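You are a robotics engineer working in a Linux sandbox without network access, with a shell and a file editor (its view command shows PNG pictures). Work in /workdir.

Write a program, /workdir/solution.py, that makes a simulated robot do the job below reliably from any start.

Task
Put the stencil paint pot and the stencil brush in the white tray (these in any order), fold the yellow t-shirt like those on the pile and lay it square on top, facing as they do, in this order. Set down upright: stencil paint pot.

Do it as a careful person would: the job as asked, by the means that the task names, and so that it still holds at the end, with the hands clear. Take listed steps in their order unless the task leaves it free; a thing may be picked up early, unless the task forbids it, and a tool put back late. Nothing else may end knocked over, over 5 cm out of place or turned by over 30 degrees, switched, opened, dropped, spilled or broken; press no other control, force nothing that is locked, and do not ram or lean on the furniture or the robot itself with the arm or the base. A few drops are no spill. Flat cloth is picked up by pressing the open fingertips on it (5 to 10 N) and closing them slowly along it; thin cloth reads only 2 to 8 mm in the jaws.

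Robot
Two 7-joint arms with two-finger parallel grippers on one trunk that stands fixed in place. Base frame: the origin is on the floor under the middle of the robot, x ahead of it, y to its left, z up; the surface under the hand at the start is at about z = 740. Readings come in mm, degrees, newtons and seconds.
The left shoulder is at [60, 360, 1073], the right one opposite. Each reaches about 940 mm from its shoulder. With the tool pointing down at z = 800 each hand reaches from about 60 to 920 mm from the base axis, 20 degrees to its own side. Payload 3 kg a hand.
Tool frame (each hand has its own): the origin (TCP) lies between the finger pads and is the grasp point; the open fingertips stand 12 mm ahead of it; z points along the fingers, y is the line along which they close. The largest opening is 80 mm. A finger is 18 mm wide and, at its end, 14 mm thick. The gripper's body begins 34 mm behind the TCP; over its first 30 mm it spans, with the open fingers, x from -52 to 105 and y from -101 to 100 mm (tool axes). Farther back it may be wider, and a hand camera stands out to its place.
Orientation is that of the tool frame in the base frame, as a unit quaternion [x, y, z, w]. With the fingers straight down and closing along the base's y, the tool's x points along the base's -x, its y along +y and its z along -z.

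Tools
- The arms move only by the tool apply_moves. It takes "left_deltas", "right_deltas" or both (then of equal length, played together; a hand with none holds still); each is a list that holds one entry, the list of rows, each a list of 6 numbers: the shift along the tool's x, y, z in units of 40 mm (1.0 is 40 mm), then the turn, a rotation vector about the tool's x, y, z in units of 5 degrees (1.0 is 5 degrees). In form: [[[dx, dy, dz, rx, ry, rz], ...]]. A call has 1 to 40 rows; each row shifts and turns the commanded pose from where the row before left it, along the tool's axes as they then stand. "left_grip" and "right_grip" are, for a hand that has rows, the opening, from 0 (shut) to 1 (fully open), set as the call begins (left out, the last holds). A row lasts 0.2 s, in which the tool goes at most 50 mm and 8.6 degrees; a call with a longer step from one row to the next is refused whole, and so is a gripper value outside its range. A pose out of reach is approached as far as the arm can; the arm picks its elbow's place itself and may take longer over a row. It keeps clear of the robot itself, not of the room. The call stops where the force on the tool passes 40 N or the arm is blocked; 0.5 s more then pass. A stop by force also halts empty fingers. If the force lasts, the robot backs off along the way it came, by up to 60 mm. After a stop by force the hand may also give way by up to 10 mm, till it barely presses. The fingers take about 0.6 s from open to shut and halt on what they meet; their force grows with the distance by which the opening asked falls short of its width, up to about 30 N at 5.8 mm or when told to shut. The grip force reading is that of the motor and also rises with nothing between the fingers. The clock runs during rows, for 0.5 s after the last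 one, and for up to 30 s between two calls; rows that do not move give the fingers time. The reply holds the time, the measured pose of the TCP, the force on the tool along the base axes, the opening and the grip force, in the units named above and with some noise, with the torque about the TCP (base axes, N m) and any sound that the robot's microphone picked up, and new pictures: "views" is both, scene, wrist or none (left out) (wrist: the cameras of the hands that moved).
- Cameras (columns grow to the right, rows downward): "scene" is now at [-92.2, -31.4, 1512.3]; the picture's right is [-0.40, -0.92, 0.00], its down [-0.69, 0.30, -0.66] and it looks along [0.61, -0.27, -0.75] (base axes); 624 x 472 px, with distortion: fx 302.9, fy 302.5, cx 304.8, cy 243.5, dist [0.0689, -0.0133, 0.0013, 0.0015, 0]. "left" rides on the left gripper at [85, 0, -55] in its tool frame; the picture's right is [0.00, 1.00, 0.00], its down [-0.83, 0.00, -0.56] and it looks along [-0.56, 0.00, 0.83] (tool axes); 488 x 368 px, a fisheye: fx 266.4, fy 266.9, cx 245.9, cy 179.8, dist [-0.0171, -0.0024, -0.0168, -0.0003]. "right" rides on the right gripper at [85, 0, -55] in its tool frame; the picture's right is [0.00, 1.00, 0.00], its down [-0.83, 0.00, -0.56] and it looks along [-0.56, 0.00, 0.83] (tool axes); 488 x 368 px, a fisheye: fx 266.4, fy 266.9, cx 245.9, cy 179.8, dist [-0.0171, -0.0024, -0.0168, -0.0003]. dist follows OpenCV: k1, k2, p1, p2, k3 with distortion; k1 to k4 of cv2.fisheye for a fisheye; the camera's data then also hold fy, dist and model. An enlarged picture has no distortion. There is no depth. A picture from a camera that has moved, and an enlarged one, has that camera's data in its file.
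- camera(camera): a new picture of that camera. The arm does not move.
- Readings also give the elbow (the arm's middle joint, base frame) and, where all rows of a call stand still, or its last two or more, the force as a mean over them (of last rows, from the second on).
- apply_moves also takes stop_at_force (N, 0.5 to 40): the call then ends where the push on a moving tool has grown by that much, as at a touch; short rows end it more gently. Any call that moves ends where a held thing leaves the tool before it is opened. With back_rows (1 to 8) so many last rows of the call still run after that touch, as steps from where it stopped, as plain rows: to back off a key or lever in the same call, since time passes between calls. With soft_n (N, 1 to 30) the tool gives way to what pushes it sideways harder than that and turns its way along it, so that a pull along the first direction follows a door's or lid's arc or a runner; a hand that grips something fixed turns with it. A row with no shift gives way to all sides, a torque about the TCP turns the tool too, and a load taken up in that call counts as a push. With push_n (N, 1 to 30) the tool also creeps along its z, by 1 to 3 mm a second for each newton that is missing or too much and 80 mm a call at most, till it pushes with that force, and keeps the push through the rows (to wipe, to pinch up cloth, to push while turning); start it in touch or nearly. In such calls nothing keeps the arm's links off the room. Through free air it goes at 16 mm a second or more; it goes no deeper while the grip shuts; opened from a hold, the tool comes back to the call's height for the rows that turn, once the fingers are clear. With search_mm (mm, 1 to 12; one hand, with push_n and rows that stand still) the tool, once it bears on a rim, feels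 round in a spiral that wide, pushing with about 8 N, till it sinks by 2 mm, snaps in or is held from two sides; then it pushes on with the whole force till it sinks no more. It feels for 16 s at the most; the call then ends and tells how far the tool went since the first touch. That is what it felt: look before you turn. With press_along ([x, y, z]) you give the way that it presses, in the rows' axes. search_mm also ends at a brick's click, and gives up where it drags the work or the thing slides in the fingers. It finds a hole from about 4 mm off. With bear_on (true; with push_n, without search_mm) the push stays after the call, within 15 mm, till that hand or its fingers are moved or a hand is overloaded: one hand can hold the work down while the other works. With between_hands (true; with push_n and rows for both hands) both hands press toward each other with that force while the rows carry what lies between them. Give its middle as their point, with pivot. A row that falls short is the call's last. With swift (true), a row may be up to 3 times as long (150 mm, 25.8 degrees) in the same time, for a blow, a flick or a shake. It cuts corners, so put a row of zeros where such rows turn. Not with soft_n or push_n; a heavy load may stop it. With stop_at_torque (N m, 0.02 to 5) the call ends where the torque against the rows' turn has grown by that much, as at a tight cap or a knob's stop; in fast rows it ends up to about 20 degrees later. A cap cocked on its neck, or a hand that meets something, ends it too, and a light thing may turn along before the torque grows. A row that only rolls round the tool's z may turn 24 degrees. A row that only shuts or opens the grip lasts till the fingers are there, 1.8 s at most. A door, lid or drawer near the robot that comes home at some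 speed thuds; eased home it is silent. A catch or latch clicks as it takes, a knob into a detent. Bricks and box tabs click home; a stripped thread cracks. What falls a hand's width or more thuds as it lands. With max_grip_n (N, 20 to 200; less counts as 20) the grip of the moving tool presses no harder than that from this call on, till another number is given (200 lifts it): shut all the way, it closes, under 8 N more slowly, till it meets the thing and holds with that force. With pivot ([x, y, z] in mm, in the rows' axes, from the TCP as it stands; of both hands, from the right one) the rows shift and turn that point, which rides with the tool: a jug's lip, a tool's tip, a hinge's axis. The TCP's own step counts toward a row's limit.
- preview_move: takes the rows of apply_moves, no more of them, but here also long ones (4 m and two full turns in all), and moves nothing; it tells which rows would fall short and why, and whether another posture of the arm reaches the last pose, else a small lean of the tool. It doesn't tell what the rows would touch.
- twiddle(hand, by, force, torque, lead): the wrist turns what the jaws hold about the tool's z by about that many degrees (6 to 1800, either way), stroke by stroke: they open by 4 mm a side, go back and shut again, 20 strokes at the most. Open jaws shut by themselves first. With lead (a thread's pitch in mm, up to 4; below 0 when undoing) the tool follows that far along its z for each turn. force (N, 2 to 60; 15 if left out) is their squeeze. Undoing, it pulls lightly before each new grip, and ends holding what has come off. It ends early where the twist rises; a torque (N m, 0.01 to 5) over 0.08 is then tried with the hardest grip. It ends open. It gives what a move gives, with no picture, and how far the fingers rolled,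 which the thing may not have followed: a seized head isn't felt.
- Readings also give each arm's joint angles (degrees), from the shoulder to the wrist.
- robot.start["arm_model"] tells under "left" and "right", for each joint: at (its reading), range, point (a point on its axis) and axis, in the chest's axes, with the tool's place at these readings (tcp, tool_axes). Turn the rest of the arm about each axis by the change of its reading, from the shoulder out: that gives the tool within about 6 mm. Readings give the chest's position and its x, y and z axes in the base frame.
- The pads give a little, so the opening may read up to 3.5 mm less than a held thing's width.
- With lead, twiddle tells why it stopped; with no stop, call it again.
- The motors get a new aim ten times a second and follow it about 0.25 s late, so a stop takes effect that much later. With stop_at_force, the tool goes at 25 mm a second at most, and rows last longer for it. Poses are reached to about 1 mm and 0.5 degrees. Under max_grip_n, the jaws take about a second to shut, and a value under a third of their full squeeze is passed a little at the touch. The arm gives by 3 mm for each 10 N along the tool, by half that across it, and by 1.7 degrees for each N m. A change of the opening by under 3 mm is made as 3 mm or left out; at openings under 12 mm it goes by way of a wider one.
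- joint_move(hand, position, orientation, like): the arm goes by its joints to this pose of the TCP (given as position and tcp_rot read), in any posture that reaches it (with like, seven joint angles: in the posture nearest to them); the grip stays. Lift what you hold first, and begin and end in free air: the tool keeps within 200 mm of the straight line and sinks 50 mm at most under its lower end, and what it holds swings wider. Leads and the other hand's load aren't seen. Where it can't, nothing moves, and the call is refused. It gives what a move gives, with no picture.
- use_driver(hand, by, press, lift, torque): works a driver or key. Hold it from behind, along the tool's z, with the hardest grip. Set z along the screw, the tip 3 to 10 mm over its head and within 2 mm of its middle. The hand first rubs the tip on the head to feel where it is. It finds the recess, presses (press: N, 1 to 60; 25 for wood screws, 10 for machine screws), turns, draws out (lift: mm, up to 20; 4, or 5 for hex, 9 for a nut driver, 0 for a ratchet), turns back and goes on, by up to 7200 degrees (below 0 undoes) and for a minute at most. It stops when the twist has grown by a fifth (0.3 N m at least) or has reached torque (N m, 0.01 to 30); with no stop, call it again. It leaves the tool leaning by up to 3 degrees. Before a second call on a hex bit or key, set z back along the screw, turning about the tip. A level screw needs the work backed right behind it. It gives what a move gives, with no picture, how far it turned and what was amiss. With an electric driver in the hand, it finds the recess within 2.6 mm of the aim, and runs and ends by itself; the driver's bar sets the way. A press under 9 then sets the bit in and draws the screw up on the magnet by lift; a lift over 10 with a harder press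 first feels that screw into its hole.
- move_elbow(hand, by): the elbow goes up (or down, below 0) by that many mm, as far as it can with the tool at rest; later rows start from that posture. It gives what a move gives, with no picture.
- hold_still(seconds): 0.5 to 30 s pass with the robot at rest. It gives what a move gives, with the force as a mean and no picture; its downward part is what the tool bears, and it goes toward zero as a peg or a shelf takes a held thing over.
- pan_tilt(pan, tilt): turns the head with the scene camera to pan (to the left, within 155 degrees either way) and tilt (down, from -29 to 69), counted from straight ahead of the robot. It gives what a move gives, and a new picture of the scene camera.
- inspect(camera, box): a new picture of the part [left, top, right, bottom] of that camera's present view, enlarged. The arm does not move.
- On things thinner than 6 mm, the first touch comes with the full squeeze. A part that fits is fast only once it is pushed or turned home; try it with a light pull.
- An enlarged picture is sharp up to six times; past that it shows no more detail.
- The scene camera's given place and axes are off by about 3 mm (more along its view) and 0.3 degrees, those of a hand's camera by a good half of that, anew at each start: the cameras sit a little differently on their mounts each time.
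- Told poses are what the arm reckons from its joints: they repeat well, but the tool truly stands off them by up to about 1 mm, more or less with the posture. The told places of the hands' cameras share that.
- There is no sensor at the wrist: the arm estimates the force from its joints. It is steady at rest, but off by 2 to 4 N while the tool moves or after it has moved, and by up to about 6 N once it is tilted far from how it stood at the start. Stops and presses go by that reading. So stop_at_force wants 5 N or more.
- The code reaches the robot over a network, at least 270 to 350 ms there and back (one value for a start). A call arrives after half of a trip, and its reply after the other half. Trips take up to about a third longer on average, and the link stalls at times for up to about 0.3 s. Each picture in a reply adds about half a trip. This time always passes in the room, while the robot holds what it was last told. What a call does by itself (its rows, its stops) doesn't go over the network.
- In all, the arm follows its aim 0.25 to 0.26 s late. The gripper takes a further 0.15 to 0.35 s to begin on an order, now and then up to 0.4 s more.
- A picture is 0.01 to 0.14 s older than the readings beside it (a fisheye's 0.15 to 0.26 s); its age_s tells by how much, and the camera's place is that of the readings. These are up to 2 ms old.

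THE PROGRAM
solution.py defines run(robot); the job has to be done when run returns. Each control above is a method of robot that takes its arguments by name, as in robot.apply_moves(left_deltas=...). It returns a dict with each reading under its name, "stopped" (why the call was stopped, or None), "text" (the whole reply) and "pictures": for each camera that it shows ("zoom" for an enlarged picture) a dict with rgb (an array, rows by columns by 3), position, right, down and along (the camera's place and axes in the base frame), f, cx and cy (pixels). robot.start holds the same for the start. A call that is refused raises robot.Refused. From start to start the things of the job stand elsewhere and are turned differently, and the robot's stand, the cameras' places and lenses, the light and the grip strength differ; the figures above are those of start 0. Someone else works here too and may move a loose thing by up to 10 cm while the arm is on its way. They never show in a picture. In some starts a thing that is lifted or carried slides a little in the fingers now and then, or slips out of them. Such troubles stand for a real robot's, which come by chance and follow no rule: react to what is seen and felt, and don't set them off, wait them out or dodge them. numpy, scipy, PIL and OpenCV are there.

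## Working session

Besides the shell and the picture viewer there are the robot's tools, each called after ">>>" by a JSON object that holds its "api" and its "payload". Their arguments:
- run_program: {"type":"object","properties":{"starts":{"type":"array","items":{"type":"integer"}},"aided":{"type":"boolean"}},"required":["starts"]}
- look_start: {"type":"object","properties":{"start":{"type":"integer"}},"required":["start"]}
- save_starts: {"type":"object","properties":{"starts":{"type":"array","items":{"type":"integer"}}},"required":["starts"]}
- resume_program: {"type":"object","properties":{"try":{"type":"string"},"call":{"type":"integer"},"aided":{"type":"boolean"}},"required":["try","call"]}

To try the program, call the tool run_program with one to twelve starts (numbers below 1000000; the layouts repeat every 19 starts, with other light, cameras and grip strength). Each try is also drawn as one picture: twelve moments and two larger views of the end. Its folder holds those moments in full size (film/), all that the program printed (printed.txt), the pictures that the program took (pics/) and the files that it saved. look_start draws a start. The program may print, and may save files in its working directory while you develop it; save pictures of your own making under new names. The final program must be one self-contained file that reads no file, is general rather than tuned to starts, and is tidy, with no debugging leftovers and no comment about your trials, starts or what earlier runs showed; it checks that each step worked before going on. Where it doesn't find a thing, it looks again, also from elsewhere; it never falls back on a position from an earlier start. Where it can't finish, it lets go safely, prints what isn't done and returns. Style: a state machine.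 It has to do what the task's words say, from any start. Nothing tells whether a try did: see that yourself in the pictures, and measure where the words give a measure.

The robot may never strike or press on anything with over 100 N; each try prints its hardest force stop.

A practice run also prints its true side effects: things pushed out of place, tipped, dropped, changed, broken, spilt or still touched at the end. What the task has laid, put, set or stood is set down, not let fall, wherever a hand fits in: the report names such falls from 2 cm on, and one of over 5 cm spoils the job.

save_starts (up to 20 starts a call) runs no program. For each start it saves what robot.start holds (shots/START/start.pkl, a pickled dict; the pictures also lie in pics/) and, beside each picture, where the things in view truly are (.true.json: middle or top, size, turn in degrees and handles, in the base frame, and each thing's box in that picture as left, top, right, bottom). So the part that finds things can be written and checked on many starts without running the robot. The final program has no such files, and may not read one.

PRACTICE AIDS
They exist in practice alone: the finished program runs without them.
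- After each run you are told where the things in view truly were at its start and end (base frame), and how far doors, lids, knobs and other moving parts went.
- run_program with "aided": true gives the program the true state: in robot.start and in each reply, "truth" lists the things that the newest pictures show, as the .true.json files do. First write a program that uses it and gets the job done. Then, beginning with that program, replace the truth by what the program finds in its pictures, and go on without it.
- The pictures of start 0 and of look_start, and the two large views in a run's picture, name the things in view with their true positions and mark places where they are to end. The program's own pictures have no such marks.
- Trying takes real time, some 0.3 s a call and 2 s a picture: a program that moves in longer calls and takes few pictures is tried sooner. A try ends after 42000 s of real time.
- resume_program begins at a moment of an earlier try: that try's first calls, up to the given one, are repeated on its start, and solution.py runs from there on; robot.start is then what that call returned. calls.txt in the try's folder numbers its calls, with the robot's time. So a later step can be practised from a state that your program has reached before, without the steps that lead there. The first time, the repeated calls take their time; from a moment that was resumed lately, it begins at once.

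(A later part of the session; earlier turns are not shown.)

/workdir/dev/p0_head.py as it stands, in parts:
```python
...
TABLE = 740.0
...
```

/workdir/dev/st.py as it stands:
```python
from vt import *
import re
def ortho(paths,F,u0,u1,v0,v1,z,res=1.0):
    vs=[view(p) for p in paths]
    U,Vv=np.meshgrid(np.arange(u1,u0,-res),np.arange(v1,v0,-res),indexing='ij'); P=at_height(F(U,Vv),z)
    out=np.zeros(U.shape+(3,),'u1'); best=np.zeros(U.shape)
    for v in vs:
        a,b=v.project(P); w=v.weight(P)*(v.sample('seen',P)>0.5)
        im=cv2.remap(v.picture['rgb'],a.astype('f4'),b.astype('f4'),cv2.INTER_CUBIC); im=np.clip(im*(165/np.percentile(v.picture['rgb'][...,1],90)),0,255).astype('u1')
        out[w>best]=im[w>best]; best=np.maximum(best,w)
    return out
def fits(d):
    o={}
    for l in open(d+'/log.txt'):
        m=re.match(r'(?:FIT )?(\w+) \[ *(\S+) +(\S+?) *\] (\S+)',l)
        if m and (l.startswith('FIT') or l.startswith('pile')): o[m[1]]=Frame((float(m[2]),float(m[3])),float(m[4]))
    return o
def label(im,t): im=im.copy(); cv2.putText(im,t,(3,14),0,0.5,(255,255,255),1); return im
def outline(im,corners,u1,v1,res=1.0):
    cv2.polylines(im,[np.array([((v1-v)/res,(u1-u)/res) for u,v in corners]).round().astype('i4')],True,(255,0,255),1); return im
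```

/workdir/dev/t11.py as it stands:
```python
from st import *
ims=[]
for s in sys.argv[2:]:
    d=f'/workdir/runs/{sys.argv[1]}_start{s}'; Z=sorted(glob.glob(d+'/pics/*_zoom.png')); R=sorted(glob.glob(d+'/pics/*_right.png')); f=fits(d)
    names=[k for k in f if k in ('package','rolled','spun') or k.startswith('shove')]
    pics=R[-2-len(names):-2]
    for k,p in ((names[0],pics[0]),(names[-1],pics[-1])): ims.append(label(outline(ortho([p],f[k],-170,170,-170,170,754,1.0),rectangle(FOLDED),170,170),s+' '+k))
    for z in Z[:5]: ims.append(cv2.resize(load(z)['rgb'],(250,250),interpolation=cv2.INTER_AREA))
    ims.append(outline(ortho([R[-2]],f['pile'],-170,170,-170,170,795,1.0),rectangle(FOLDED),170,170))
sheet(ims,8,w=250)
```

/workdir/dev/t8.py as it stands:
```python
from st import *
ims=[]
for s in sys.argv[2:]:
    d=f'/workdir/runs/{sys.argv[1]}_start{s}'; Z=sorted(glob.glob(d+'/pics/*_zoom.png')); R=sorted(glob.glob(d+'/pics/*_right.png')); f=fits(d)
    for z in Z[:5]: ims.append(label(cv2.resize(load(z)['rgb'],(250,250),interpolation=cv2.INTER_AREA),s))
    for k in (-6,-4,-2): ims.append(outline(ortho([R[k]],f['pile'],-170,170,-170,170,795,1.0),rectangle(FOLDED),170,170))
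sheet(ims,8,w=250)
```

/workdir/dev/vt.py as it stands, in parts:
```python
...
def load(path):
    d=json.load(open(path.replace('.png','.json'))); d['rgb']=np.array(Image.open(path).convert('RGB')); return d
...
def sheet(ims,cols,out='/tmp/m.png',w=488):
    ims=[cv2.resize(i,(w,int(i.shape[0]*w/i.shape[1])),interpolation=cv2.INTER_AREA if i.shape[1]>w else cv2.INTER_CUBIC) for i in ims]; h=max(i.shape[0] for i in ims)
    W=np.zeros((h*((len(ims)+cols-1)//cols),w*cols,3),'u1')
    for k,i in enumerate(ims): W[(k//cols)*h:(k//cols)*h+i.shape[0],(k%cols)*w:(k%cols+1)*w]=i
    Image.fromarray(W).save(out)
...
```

View /tmp/m.png

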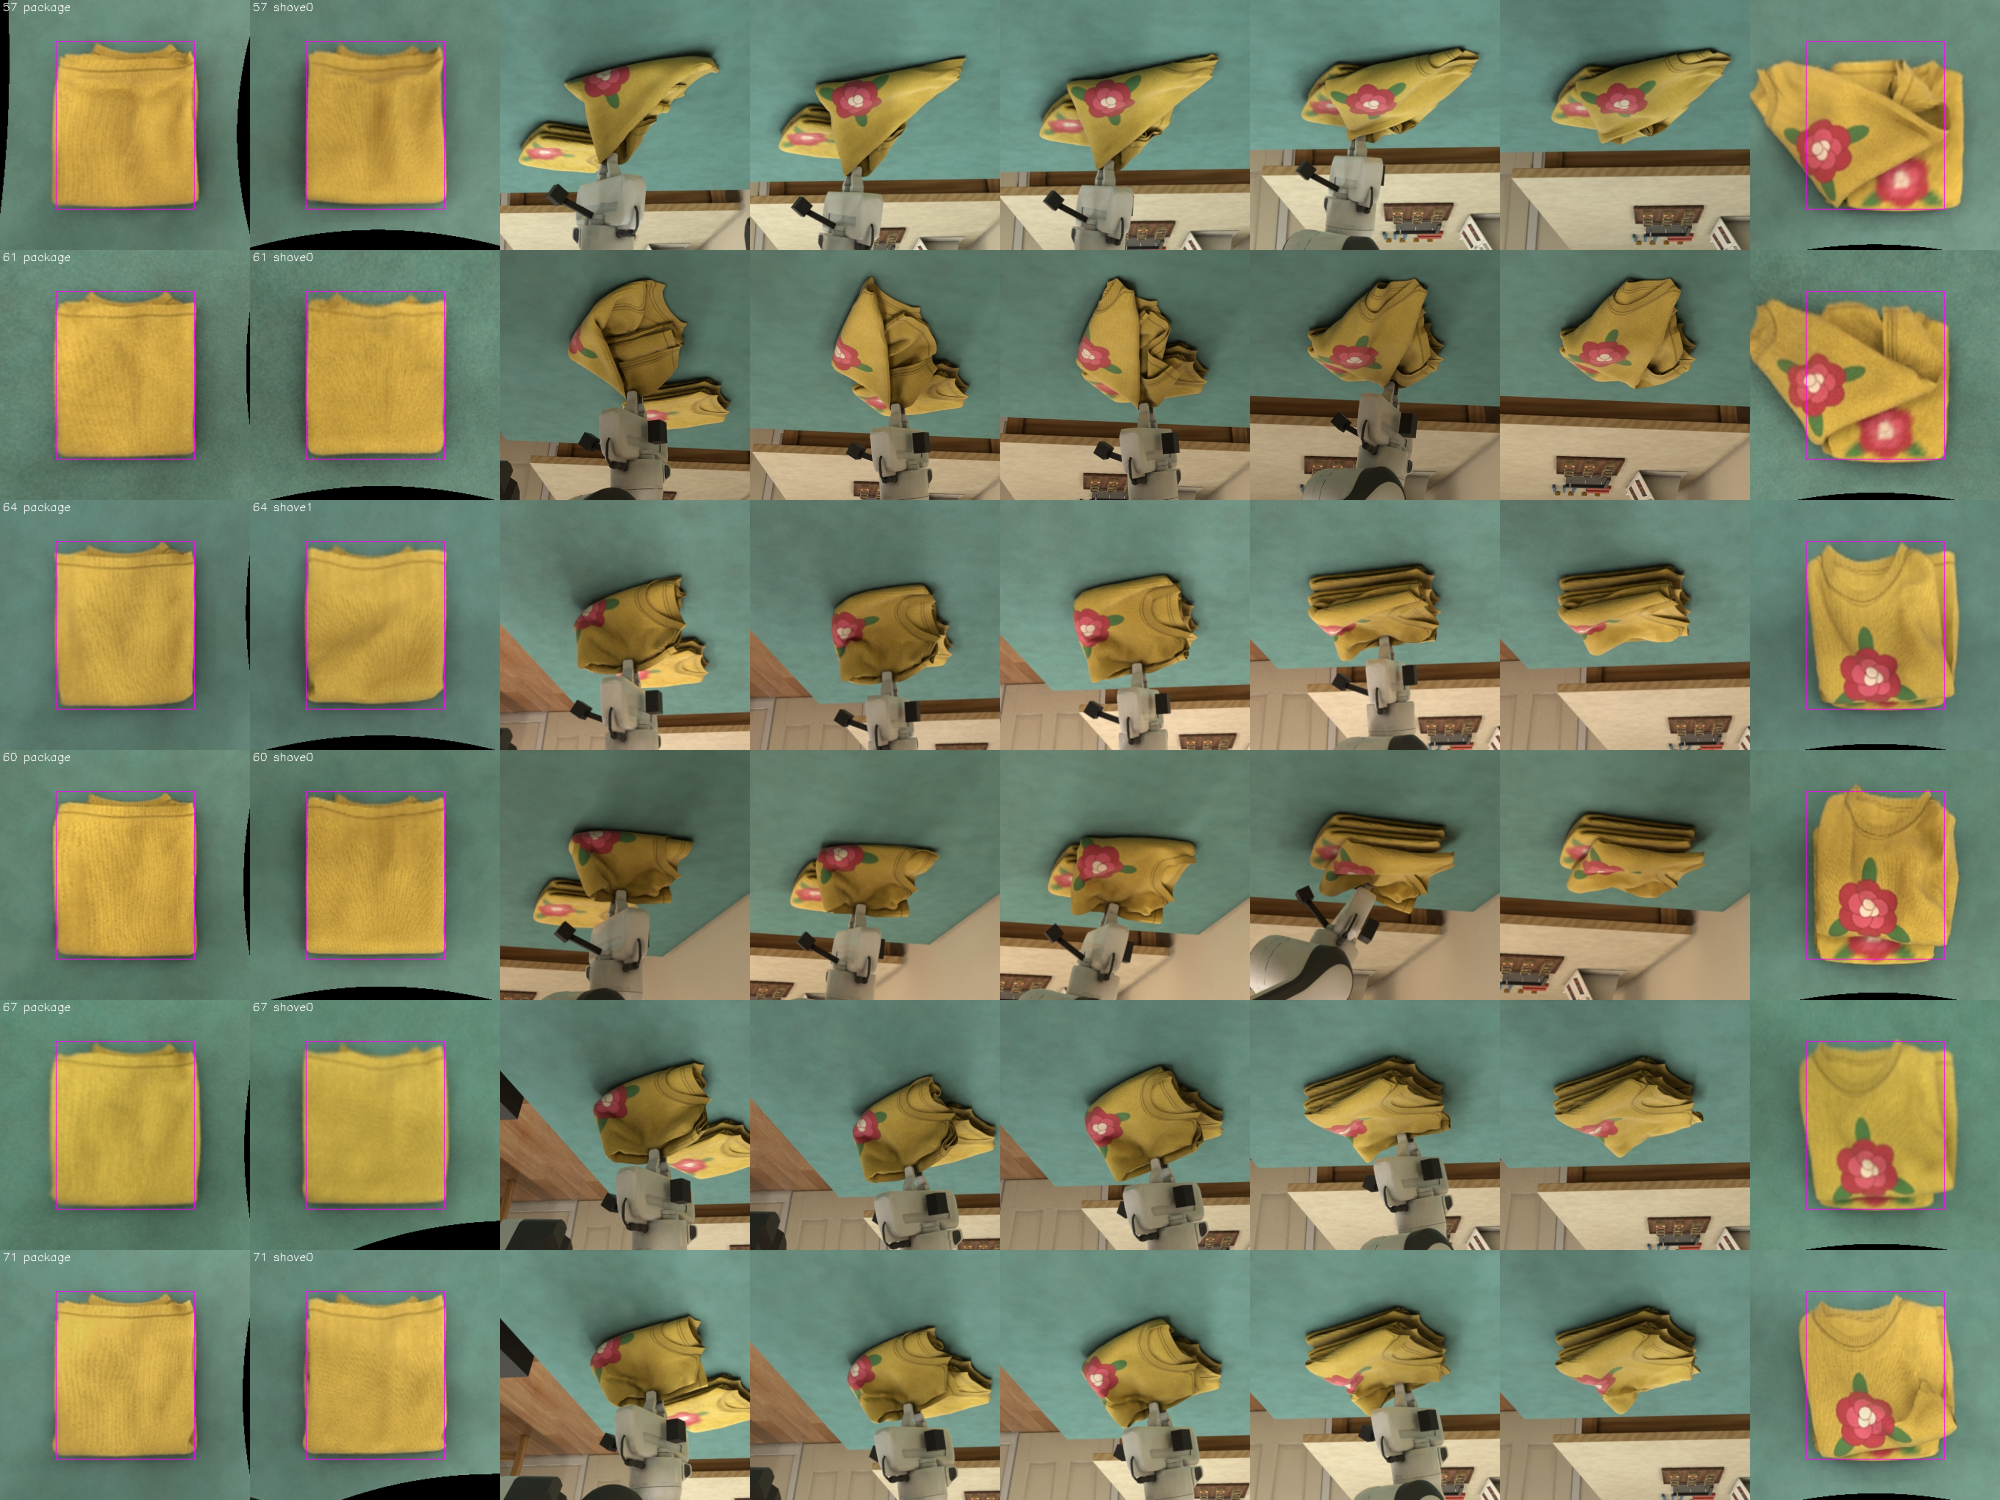

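```bash
cd /workdir/dev; python3 t11.py 014 66 75 63 58 69 70; grep -iE 'stopped|force' ../runs/014_start70/calls.txt | cut -c1-250; grep -v '^  ' ../runs/014_start70/log.txt | sed -n '/rolled t/,$p' | cut -c1-260 | head -24
```

```text
rolled t 183.2 wall 3529 None | l [ 519.  328. 1051.  -85.    0.  -20.] F-0.7 gap 16.1 q [ 17. -14. -18.  18.  57.] | r [ 640. -329.  767.   33.   -8.   13.] F0.2 gap 3.4 q [ 1. 38. -0. 20. 41.]
rolled t 189.3 wall 3657 None | l [ 520.  330. 1050.  -85.    0.  -20.] F-0.9 gap 80.0 q [ 17. -14. -19.  19.  58.] | r [ 550. -227. 1025.  -24.   -0.   -0.] F-0.3 gap 79.4 q [23. -4. -8. -1. 54.]
untwisted t 189.3 wall 3657 None | l [ 520.  330. 1050.  -85.    0.  -20.] F-0.9 gap 80.0 q [ 17. -14. -19.  19.  58.] | r [ 550. -227. 1025.  -24.   -0.   -0.] F-0.3 gap 79.4 q [23. -4. -8. -1. 54.]
FIT rolled [ 597.8 -263.6] 117.8 [178.1 185.3] agree 0.84
PIC rolled 189.3 off [-22.    1.5] -5.3
delta 0
pressed2 t 197.5 wall 3672 None | l [ 539. -154.  888.  -62.    0.    0.] F2.3 gap 80.0 q [42. 39.  6. -5. 52.] | r [ 634. -331.  877.  118.   -0.    0.] F1.4 gap 79.4 q [-26.  24.  29. -18.  39.]
spun t 199.2 wall 3675 stopped in row 4 (right hand): the arm was blocked; the commanded pose is now the measured one | l [ 577. -200.  879.  -73.   -1.    0.] F0.8 gap 80.0 q [42. 53.  8. -7. 62.] | r [ 619. -330.  876.  107.    0.   -0.] F0.5 gap 79.4 q [-24
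pressed2 t 210.0 wall 3694 None | l [ 554. -179.  870.  -62.   -0.   -0.] F1.9 gap 80.0 q [ 20.  53.  39. -35.  60.] | r [ 632. -330.  852.  118.   -0.   -0.] F1.0 gap 79.4 q [-23.  26.  26. -19.  36.]
spun t 211.3 wall 3697 stopped in row 2 (right hand): the force on the tool passed its limit at 40 N (the readings are from after the stop); the commanded pose is now the measured one | l [ 570. -193.  864.  -67.    0.   -0.] F1.3 gap 80.0 q [ 22.  58.  38. -3
spun t 217.7 wall 3710 None | l [ 519.  330. 1051.  -85.    0.  -20.] F-0.9 gap 80.0 q [-112.   34.  114.  -13.   56.] | r [ 561. -247. 1024.  -24.    0.   -0.] F0.6 gap 79.4 q [-14.  -3.  26.   1.  54.]
untwisted t 224.2 wall 3722 None | l [ 520.  331. 1051.  -85.    0.  -20.] F-1.7 gap 80.0 q [ -5. -13.   2.  23.  59.] | r [ 561. -247. 1024.  -24.    0.   -0.] F0.5 gap 79.4 q [ 2. -3. 11.  0. 54.]
FIT spun [ 605.8 -267.8] 27.3 [191.4 167.3] agree 0.84
PIC spun 217.7 off [ 9.  -0.5] 51.2
pressed t 228.8 wall 3854 None | l [ 5.200e+02  3.310e+02  1.051e+03 -8.500e+01  1.000e+00 -2.000e+01] F-0.3 gap 80.0 q [ -5. -13.   2.  24.  59.] | r [ 627. -281.  767.   27.   -0.    0.] F6.0 gap 79.7 q [ -1.  35.   8. -10.  26.]
shoved t 232.9 wall 4064 None | l [ 5.200e+02  3.310e+02  1.051e+03 -8.500e+01  1.000e+00 -2.000e+01] F-0.4 gap 80.0 q [ -5. -13.   2.  24.  59.] | r [ 726. -487.  764.  -23.    1.   -0.] F4.8 gap 79.7 q [-8. 48. -3.  3. 37.]
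shove0 t 236.2 wall 4149 None | l [ 520.  329. 1049.  -85.   -0.  -20.] F-1.0 gap 80.0 q [ -4. -12.   2.  24.  60.] | r [ 685. -446. 1024.  -24.    0.   -0.] F-0.7 gap 79.4 q [-4. 16. -4.  1. 60.]
untwisted t 236.2 wall 4149 None | l [ 520.  329. 1049.  -85.   -0.  -20.] F-1.0 gap 80.0 q [ -4. -12.   2.  24.  60.] | r [ 685. -446. 1024.  -24.    0.   -0.] F-0.7 gap 79.4 q [-4. 16. -4.  1. 60.]
FIT shove0 [ 726.2 -450.6] -23.6 [192.4 181.2] agree 0.84
PIC shove0 236.2 off [-1.5 12.7] 0.3
pressed t 243.7 wall 4256 None | l [ 600.   62. 1121.  -89.    0.  -25.] F-1.1 gap 80.0 q [ 9.  5. 15. 26. 58.] | r [ 694. -524.  759.  -24.    0.    0.] F2.2 gap 43.4 q [-11.  45.  -4.   5.  34.]
pinched t 246.2 wall 4401 None | l [ 600.   62. 1121.  -89.    0.  -25.] F-1.1 gap 80.0 q [ 9.  5. 15. 26. 58.] | r [ 694. -524.  758.  -24.    0.    0.] F6.2 gap 4.0 q [-11.  45.  -4.   5.  34.]
rolling t 248.6 wall 4518 None | l [ 600.   62. 1121.  -89.    0.  -25.] F-1.2 gap 80.0 q [ 9.  5. 15. 26. 58.] | r [ 660. -605.  834.  -24.    6.   14.] F-0.4 gap 4.0 q [-29.  36.   4.  18.  42.]
edge t 251.0 wall 4612 None | l [ 600.   62. 1121.  -89.    0.  -25.] F-1.3 gap 80.0 q [ 9.  5. 15. 26. 58.] | r [ 642. -645.  835.  -24.    7.   14.] F0.1 gap 4.0 q [-33.  36.   4.  19.  43.]
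```

View /tmp/m.png

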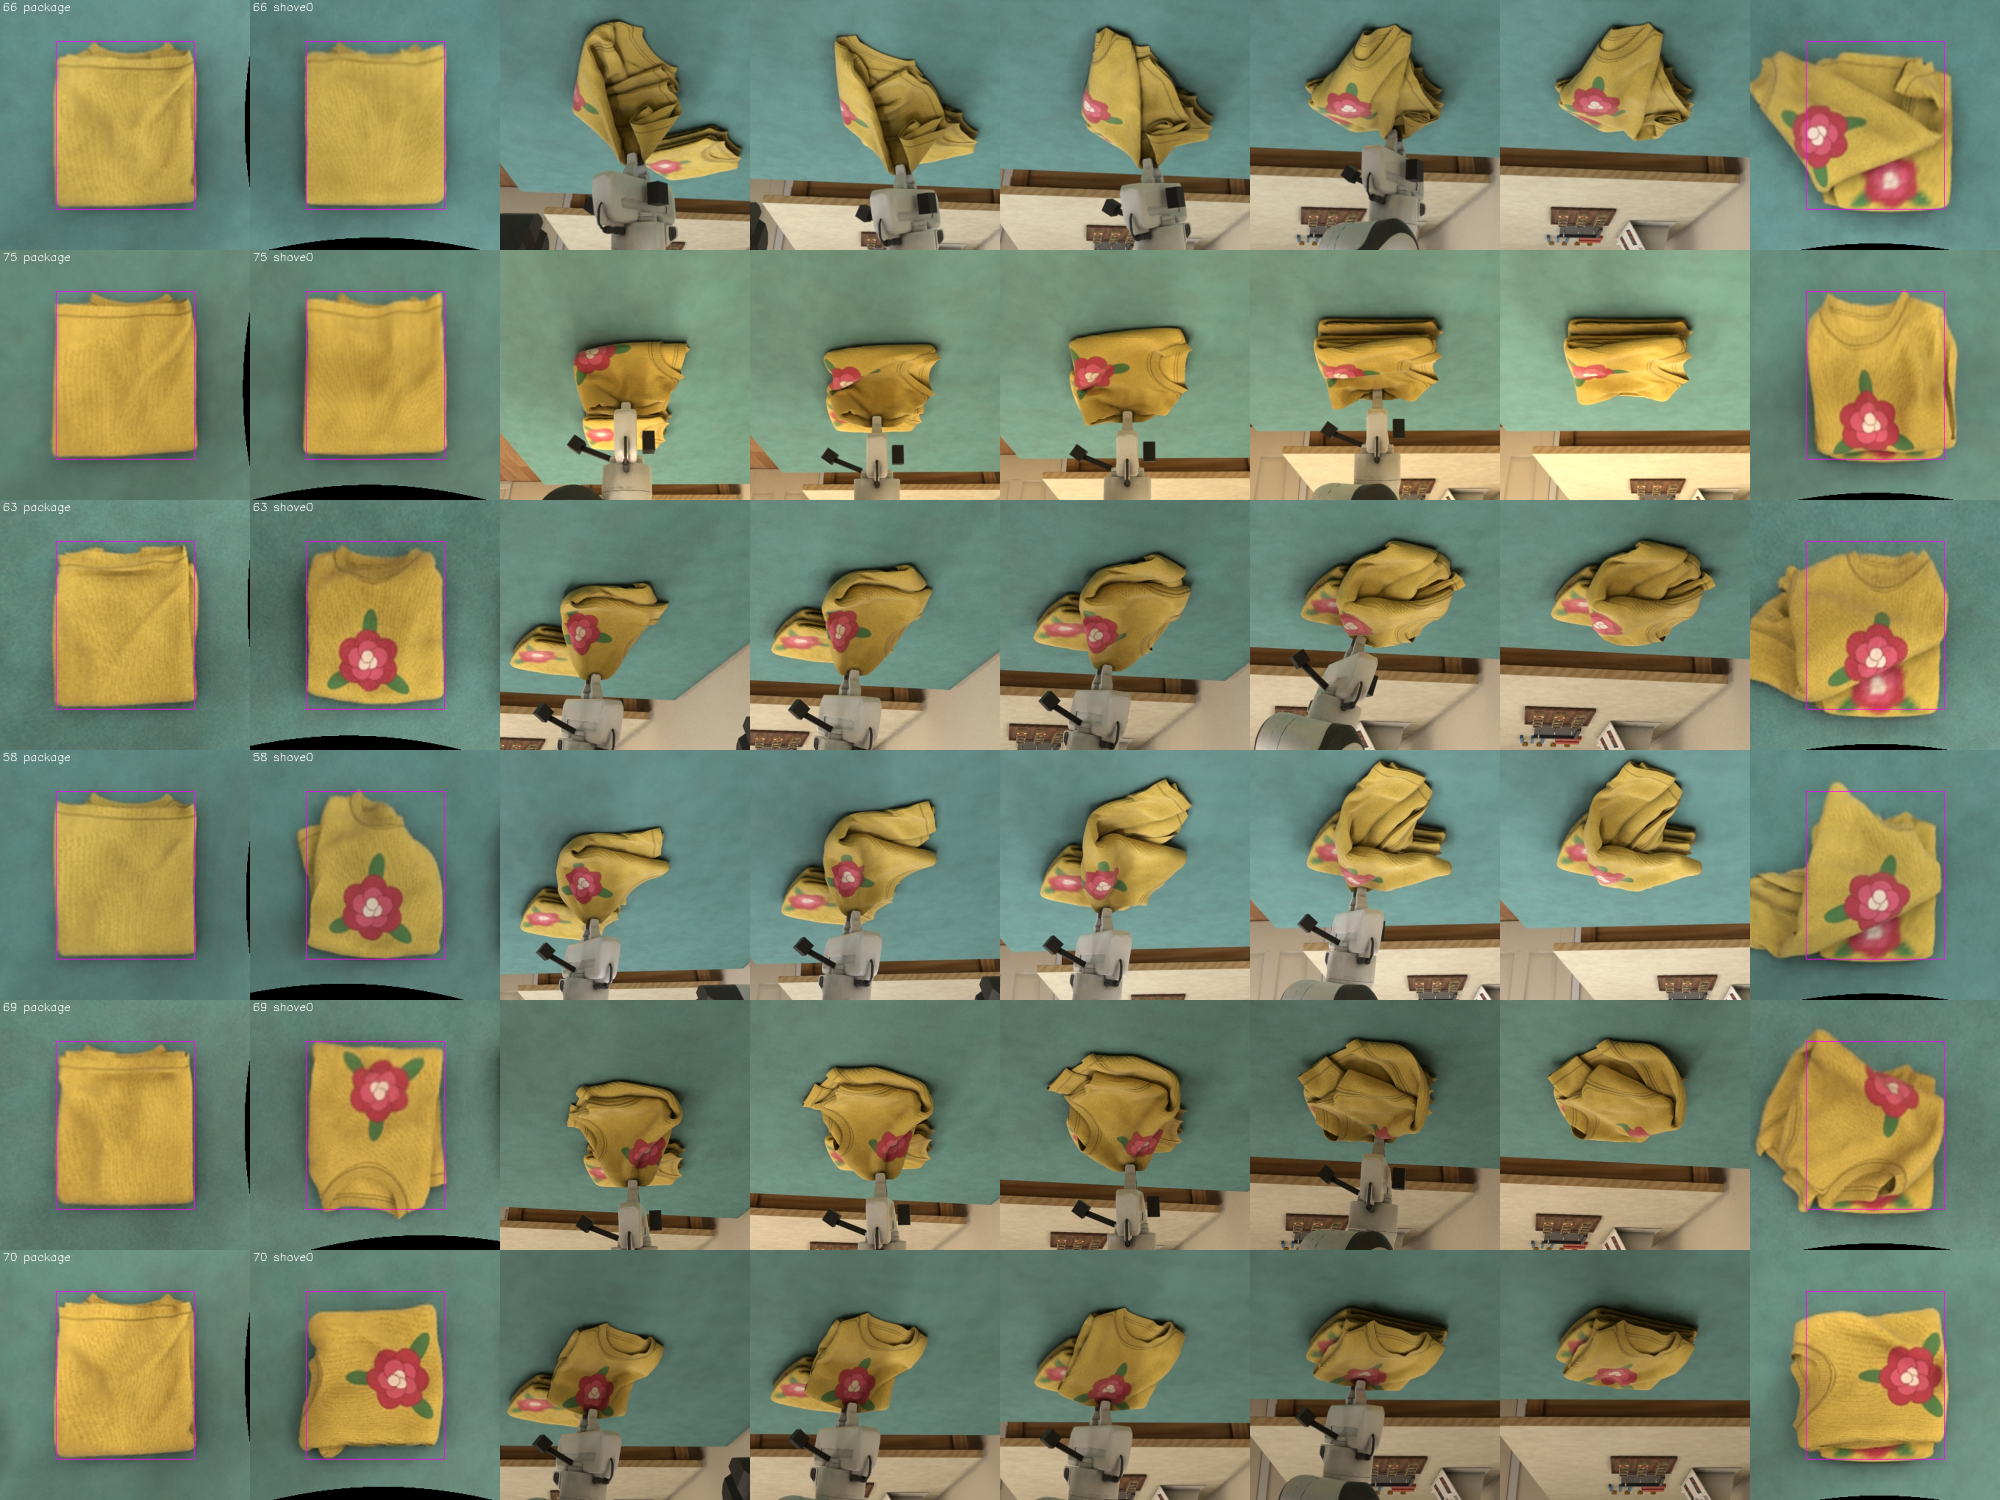

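```bash
cd /workdir/dev
for s in 51 52 55 47; do grep -hE 'variant carry|OFF look1' ../runs/013_start$s/log.txt | cut -c1-120; done; python3 t8.py 013 51 52 55 47
```

```text
variant carry T 100 130 6 8 back 40 turn 30 r 856.2 dth -5
OFF look1 [-10.4 -39.5] -18.0 pile [[607.0, -716.0, 771.0], -113.0, [616.0, -711.0, 750.0], -116.0]
variant carry T 100 90 3 13 back 40 turn 0 r 659.9 dth -35
OFF look1 [-19.1 -30.7] -19.6 pile [[534.0, -635.0, 771.0], -62.0, [541.0, -631.0, 750.0], -65.0]
variant carry T 20 130 5 13 back 40 turn 30 r 793.4 dth -40
OFF look1 [-48.5 -41.9] -24.5 pile [[684.0, -656.0, 771.0], -72.0, [693.0, -646.0, 750.0], -75.0]
variant carry T 100 170 4 8 back 40 turn 20 r 816.9 dth -35
OFF look1 [ -9.9 -42.4] -21.5 pile [[693.0, -669.0, 771.0], -56.0, [697.0, -664.0, 750.0], -58.0]
```

View /tmp/m.png

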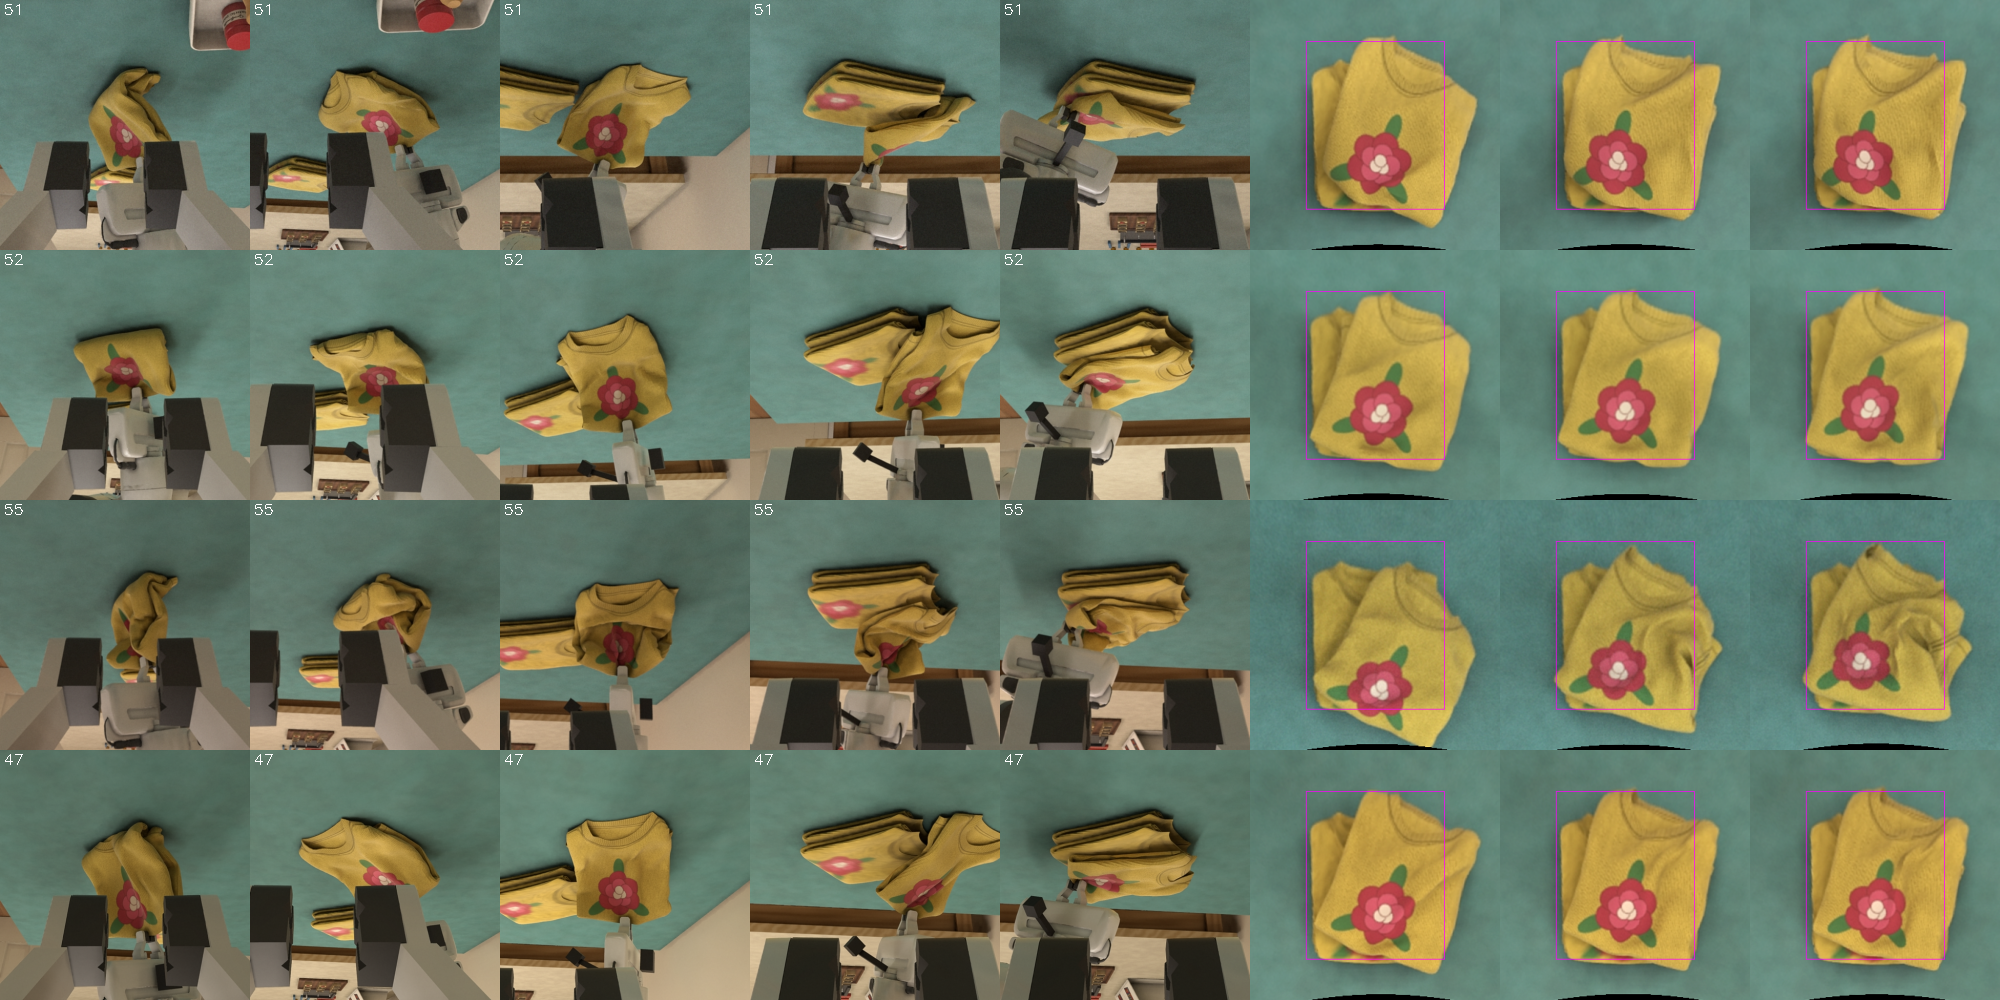

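```bash
cd /workdir/dev; cat t7.py; sed -n '/# carry/,$p' e6.py | cut -c1-260 | head -30; ls ../runs/011_start30/pics | grep png | tail -14 | tr '\n' ' '; python3 - <<'EOF'
from st import *
ims=[]
for s in (30,26):
    P=sorted(glob.glob(f'/workdir/runs/011_start{s}/pics/*.png'))[-10:]
    ims+=[label(load(p)['rgb'],p.split('/')[-1]) for p in P]
sheet(ims,5,w=400)
EOF
```

```text
from st import *
ims=[]
for s in sys.argv[2:]:
    d=f'/workdir/runs/{sys.argv[1]}_start{s}'; S=sorted(glob.glob(d+'/pics/*_scene.png')); R=sorted(glob.glob(d+'/pics/*_right.png'))
    for k in (-5,-4,-3):
        v=view(S[k]); r=load(R[k-1]); tcp=np.array(r['position'])+np.array(r['along'])*93+np.array(r['down'])*40
        a,b=v.project(tcp-(0,0,100 if k<-3 else 50)); a,b=int(a),int(b); ims.append(label(cv2.resize(v.picture['rgb'][max(0,b-60):b+60,max(0,a-60):a+60],(300,300),interpolation=cv2.INTER_CUBIC),s))
    for k in (-6,-4,-3): ims.append(cv2.resize(load(R[k])['rgb'][:,60:428],(300,300)))
sheet(ims,6,w=300)
        # carry
        inset, opening = ((8, 50), (26, 45), (14, 64))[(k//3) % 3]; log('variant carry', inset, opening)
        y0 = K.angle+90
        def one(K, u, z, yaw, lean=0): return dict(right=pose(K(u, 0), z, yaw, lean*K.u))
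        a.move(one(K, -L/2+inset, 850, y0), one(K, -L/2+inset, CLOTH_Z+14, y0), grip=opening); s.pinch(['right'])
        a.move(one(K, -L/2+inset, 785, y0), one(K, -L/2+50, 880, y0), one(K, 0, 980, y0), one(K, 10, 1050, y0), step=28, views='both'); s.note('lifted')
        Q = pile; y1 = Q.angle-90
        a.move(one(Q, 105, 1040, y1), step=35, views='both'); s.note('over pile')
        a.move(*[one(Q, u, PILE_TOP+12+h, y1, l) for u, h, l in ((105, 205, 10), (50, 172, 15), (-5, 118, 15))], step=22, views='both'); s.note('half laid')
        a.move(*[one(Q, u, PILE_TOP+12+h, y1, l) for u, h, l in ((-55, 60, 15), (-92, 14, 15))], step=22, views='both'); s.note('laid')
        a.stay(['right'], grip=40)
        a.move(one(Q, -105, PILE_TOP+60, y1, 10), one(Q, -80, 950, y1))
        rep = a.move(dict(right=pose(Q(-60, 0), 1060, Q.angle)), views='both', grip=80); s.note('done')
        f = Fit(s.views(rep, ('right',)), 'cloth', PILE_TOP+5, Q, folded, FOLDED); s.show('top', f); log('pile', Q.origin, Q.angle)
        rep = a.move(dict(right=pose(Q(-200, 150), 950, Q.angle-35)), views='wrist')
def run(robot):
    import traceback
    try: Job(robot).run()
    except Exception as e: log(traceback.format_exc()); print('ERROR', repr(e)[:100])
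057_left.png 057_right.png 057_scene.png 062_right.png 062_scene.png 063_right.png 063_scene.png 064_right.png 064_scene.png 065_right.png 065_scene.png 068_right.png 068_scene.png 069_right.png 
```

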